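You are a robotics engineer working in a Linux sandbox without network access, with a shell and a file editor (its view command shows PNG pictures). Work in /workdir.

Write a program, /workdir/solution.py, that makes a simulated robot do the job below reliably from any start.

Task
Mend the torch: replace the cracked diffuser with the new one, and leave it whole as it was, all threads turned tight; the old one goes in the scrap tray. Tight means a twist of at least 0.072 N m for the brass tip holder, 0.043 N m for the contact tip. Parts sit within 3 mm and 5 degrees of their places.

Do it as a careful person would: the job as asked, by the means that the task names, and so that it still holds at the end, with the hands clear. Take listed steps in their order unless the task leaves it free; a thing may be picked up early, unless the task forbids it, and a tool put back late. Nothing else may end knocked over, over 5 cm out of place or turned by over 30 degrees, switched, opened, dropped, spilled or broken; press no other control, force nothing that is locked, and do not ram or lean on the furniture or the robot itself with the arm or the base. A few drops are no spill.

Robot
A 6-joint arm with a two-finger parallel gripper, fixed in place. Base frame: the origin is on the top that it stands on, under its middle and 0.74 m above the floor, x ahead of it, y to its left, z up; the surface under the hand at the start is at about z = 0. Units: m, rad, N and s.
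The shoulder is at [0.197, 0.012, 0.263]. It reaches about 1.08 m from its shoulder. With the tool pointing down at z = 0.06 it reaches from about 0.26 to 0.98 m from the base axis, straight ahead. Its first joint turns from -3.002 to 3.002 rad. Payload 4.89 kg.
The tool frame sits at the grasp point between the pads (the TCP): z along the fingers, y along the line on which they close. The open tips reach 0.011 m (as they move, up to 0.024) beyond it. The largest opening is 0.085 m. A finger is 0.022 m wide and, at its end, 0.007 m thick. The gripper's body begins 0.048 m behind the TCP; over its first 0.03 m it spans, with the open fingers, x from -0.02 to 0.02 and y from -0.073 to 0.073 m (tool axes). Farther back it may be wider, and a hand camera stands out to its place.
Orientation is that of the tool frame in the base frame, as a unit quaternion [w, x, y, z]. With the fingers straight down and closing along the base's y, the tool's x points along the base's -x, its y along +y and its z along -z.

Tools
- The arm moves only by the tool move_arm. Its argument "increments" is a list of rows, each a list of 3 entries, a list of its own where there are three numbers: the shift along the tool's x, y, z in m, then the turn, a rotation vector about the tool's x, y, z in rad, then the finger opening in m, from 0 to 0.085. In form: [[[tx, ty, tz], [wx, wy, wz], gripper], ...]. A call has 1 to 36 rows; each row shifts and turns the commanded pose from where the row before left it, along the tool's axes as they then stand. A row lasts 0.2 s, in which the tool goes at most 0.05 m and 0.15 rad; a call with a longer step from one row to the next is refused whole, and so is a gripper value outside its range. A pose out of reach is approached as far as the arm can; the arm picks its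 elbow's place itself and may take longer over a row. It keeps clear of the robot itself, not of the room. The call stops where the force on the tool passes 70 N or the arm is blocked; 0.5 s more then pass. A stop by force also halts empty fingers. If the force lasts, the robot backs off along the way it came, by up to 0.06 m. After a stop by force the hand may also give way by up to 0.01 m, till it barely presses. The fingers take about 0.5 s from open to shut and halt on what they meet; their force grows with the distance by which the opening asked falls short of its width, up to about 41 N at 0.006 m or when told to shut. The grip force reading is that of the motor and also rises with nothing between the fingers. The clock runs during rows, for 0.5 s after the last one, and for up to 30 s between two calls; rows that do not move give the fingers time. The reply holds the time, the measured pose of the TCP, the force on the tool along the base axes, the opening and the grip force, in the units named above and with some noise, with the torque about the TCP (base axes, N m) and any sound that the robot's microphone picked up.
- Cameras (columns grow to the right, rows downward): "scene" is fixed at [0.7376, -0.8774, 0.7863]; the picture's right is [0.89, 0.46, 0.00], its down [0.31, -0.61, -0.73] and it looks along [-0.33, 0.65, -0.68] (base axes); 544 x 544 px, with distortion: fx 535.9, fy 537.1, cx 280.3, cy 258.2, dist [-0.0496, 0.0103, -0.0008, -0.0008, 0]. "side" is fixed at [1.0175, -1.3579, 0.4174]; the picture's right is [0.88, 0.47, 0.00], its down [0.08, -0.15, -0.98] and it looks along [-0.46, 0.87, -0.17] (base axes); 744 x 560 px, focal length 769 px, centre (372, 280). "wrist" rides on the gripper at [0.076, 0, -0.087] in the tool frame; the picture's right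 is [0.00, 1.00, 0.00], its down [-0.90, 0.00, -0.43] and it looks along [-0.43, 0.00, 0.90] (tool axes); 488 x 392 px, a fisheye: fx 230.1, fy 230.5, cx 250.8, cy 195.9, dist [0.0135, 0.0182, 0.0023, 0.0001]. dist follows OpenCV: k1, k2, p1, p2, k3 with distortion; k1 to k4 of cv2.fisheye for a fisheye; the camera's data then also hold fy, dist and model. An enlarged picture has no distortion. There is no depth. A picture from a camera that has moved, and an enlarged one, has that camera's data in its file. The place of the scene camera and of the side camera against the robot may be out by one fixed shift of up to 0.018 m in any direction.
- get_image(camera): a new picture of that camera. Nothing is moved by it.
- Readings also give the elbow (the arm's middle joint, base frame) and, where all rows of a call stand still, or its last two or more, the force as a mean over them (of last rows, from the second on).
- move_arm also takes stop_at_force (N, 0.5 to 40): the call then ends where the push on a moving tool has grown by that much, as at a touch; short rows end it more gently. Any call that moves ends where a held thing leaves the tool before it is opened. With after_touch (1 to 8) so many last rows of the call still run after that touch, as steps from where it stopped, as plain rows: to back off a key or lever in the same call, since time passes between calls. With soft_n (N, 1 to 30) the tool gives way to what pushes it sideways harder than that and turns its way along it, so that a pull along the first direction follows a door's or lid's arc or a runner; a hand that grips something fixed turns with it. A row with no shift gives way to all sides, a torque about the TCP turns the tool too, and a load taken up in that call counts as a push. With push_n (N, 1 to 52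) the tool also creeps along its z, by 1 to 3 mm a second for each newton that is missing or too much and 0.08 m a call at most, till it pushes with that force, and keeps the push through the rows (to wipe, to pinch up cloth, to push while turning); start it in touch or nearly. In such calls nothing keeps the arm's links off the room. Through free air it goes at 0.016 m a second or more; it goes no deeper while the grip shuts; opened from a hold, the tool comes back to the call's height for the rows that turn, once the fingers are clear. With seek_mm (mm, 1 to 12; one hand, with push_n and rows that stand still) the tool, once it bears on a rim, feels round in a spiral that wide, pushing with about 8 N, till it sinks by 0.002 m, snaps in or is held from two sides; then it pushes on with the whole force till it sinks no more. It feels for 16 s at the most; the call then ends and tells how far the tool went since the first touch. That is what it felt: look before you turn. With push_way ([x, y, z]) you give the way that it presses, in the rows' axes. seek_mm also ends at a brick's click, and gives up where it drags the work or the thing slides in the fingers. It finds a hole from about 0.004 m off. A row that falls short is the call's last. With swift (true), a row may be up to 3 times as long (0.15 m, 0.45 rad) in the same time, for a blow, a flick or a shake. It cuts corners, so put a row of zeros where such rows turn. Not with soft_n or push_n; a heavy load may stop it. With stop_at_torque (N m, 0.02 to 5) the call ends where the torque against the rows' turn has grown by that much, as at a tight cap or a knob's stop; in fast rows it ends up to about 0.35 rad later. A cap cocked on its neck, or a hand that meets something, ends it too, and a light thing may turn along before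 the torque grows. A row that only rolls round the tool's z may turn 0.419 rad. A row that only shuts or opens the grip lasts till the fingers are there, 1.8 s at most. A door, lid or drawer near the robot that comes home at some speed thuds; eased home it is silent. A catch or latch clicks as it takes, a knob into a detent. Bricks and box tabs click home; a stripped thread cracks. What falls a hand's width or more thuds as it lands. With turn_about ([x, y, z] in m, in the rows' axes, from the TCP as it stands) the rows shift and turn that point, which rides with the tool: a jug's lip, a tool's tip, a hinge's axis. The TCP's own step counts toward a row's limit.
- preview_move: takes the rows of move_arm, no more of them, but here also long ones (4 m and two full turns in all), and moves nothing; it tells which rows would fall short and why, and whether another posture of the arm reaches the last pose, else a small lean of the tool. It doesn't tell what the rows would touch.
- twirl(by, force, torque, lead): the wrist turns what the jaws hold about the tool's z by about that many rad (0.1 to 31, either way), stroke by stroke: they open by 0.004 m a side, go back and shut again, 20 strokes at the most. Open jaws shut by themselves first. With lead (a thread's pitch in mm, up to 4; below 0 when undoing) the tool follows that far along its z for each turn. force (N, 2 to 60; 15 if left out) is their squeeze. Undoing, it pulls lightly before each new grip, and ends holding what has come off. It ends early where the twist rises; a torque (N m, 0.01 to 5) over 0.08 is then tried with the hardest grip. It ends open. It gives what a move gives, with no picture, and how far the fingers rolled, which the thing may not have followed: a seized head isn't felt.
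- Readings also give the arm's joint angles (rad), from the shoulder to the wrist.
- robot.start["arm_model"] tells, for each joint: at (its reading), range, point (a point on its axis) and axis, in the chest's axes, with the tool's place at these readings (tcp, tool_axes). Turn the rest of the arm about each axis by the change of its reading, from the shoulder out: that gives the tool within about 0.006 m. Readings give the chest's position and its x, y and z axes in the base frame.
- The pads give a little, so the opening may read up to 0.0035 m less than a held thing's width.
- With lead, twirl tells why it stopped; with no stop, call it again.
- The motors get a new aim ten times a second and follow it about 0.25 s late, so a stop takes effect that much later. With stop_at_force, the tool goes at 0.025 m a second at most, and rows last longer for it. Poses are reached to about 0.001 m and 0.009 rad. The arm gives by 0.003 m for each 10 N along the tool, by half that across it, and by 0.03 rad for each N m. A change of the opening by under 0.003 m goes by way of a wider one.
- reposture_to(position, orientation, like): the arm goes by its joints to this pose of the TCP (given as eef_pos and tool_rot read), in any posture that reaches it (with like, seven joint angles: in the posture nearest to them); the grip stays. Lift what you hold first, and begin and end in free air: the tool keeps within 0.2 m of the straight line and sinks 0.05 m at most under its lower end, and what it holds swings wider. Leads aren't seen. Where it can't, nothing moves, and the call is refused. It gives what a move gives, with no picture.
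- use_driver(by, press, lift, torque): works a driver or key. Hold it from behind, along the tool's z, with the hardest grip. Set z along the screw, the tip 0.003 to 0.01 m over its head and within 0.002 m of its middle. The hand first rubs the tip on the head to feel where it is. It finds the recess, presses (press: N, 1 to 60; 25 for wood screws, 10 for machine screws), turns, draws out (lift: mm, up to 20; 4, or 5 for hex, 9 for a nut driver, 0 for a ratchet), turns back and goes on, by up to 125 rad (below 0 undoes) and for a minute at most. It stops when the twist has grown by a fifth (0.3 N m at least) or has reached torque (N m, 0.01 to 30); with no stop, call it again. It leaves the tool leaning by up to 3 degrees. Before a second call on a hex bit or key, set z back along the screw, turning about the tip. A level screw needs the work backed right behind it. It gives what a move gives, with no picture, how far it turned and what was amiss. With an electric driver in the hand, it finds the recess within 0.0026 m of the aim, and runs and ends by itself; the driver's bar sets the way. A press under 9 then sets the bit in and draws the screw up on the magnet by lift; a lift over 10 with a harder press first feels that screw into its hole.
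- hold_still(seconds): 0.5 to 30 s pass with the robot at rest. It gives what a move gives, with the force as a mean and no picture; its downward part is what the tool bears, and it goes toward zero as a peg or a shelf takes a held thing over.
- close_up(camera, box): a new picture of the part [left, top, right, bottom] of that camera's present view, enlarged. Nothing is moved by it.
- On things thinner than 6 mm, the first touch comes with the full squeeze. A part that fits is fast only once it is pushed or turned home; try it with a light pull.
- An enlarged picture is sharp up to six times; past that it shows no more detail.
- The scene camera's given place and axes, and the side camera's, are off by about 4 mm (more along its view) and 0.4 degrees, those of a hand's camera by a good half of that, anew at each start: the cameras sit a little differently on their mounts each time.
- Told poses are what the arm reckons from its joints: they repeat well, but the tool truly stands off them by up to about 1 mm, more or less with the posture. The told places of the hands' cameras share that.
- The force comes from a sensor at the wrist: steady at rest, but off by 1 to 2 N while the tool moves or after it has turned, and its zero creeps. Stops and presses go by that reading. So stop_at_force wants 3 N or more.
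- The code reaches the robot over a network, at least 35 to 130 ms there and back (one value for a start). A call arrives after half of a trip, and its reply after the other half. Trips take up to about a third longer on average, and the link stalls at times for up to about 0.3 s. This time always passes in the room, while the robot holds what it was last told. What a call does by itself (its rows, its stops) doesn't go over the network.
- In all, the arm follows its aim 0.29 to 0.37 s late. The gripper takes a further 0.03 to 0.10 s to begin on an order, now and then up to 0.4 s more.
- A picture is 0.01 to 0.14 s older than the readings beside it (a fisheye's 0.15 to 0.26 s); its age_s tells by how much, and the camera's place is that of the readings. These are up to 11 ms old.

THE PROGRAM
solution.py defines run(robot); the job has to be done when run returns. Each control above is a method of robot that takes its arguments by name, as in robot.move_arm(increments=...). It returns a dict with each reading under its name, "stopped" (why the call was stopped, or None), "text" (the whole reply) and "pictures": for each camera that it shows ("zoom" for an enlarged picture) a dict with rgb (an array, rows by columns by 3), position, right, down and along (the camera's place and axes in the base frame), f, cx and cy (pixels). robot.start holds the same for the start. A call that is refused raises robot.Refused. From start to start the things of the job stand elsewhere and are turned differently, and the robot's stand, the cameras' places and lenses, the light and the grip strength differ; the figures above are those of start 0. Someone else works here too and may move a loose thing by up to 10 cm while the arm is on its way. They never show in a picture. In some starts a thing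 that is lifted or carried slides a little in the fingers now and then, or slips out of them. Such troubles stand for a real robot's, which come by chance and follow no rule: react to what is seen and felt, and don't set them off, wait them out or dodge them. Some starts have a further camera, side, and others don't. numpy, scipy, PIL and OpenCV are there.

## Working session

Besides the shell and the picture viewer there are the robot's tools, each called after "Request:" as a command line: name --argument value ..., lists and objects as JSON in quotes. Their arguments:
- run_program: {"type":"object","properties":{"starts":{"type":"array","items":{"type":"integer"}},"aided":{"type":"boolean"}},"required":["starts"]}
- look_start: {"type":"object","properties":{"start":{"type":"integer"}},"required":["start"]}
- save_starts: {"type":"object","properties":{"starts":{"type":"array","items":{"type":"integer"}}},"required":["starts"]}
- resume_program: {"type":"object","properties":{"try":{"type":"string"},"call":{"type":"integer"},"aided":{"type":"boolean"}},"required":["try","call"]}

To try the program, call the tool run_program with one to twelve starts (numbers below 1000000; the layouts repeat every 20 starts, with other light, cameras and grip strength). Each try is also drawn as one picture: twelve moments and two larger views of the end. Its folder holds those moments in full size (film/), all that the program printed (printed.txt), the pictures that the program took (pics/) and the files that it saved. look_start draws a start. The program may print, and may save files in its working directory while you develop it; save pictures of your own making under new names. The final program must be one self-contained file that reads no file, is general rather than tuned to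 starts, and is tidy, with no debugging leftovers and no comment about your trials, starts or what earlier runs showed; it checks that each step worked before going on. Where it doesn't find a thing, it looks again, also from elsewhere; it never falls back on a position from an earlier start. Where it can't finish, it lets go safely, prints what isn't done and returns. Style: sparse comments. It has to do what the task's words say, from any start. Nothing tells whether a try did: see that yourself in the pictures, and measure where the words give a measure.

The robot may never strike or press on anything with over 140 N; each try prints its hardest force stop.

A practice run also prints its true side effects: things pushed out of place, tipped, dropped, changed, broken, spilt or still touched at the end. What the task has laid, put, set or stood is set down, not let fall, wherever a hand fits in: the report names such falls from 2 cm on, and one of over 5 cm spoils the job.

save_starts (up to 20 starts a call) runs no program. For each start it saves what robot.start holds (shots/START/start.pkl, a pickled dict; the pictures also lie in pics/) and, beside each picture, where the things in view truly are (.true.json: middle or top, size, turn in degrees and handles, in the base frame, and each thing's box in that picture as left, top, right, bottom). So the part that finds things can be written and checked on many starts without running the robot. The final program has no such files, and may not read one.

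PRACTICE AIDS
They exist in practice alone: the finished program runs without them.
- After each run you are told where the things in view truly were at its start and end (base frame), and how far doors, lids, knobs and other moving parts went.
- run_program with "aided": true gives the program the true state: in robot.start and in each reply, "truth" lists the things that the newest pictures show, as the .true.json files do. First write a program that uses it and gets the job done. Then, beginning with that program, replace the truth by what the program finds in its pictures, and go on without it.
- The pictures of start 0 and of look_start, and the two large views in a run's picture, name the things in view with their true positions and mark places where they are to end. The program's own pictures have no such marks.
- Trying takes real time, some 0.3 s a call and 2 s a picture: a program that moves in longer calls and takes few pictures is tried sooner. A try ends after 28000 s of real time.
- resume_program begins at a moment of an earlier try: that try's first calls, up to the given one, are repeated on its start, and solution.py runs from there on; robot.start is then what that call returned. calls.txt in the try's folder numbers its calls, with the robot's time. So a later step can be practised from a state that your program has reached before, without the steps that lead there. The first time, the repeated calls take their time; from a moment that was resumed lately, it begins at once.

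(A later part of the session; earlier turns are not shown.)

View /workdir/runs/050_start98/film.png

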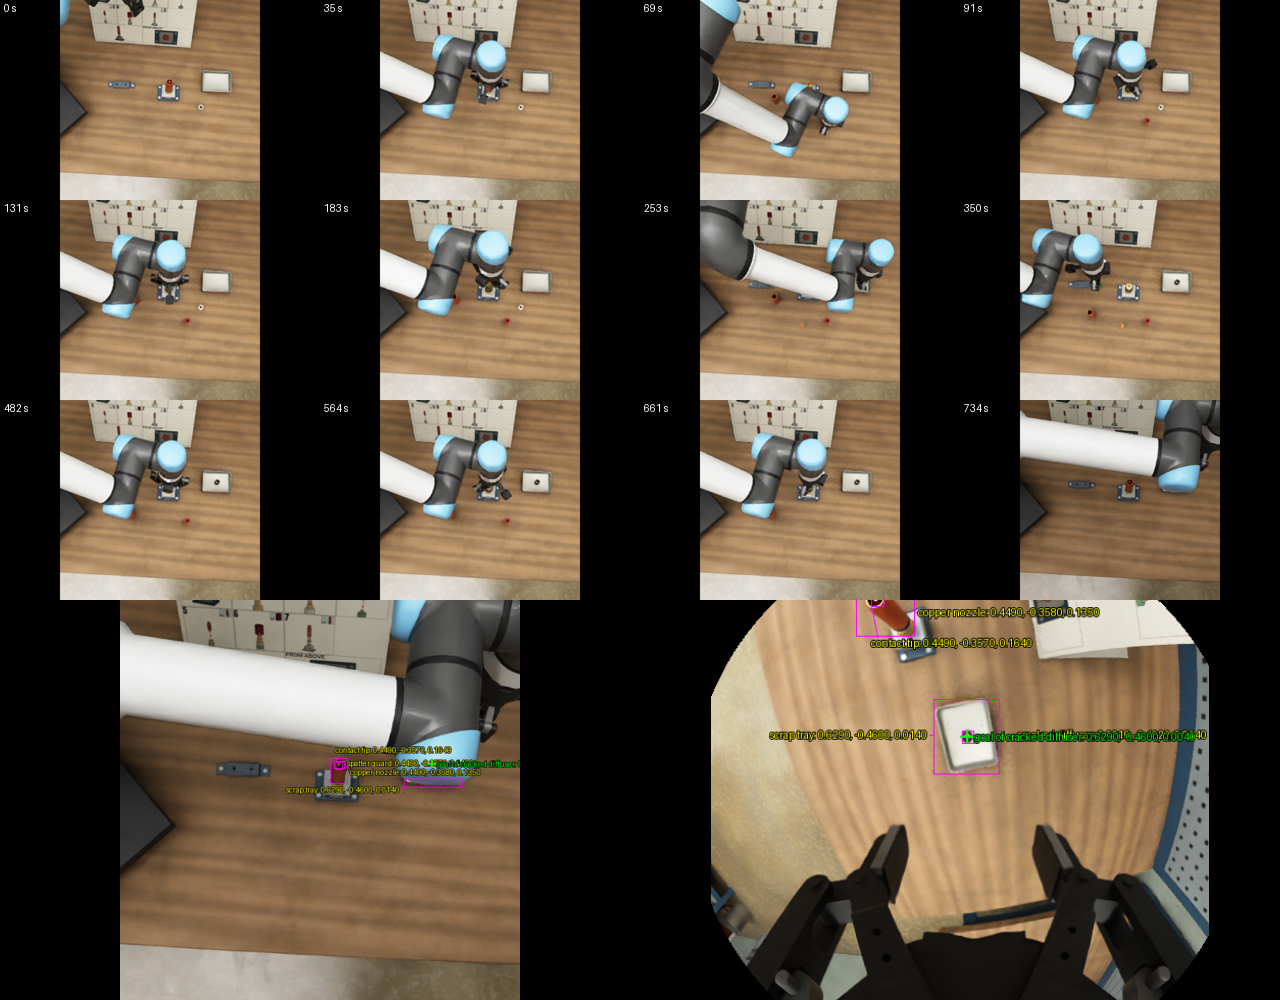

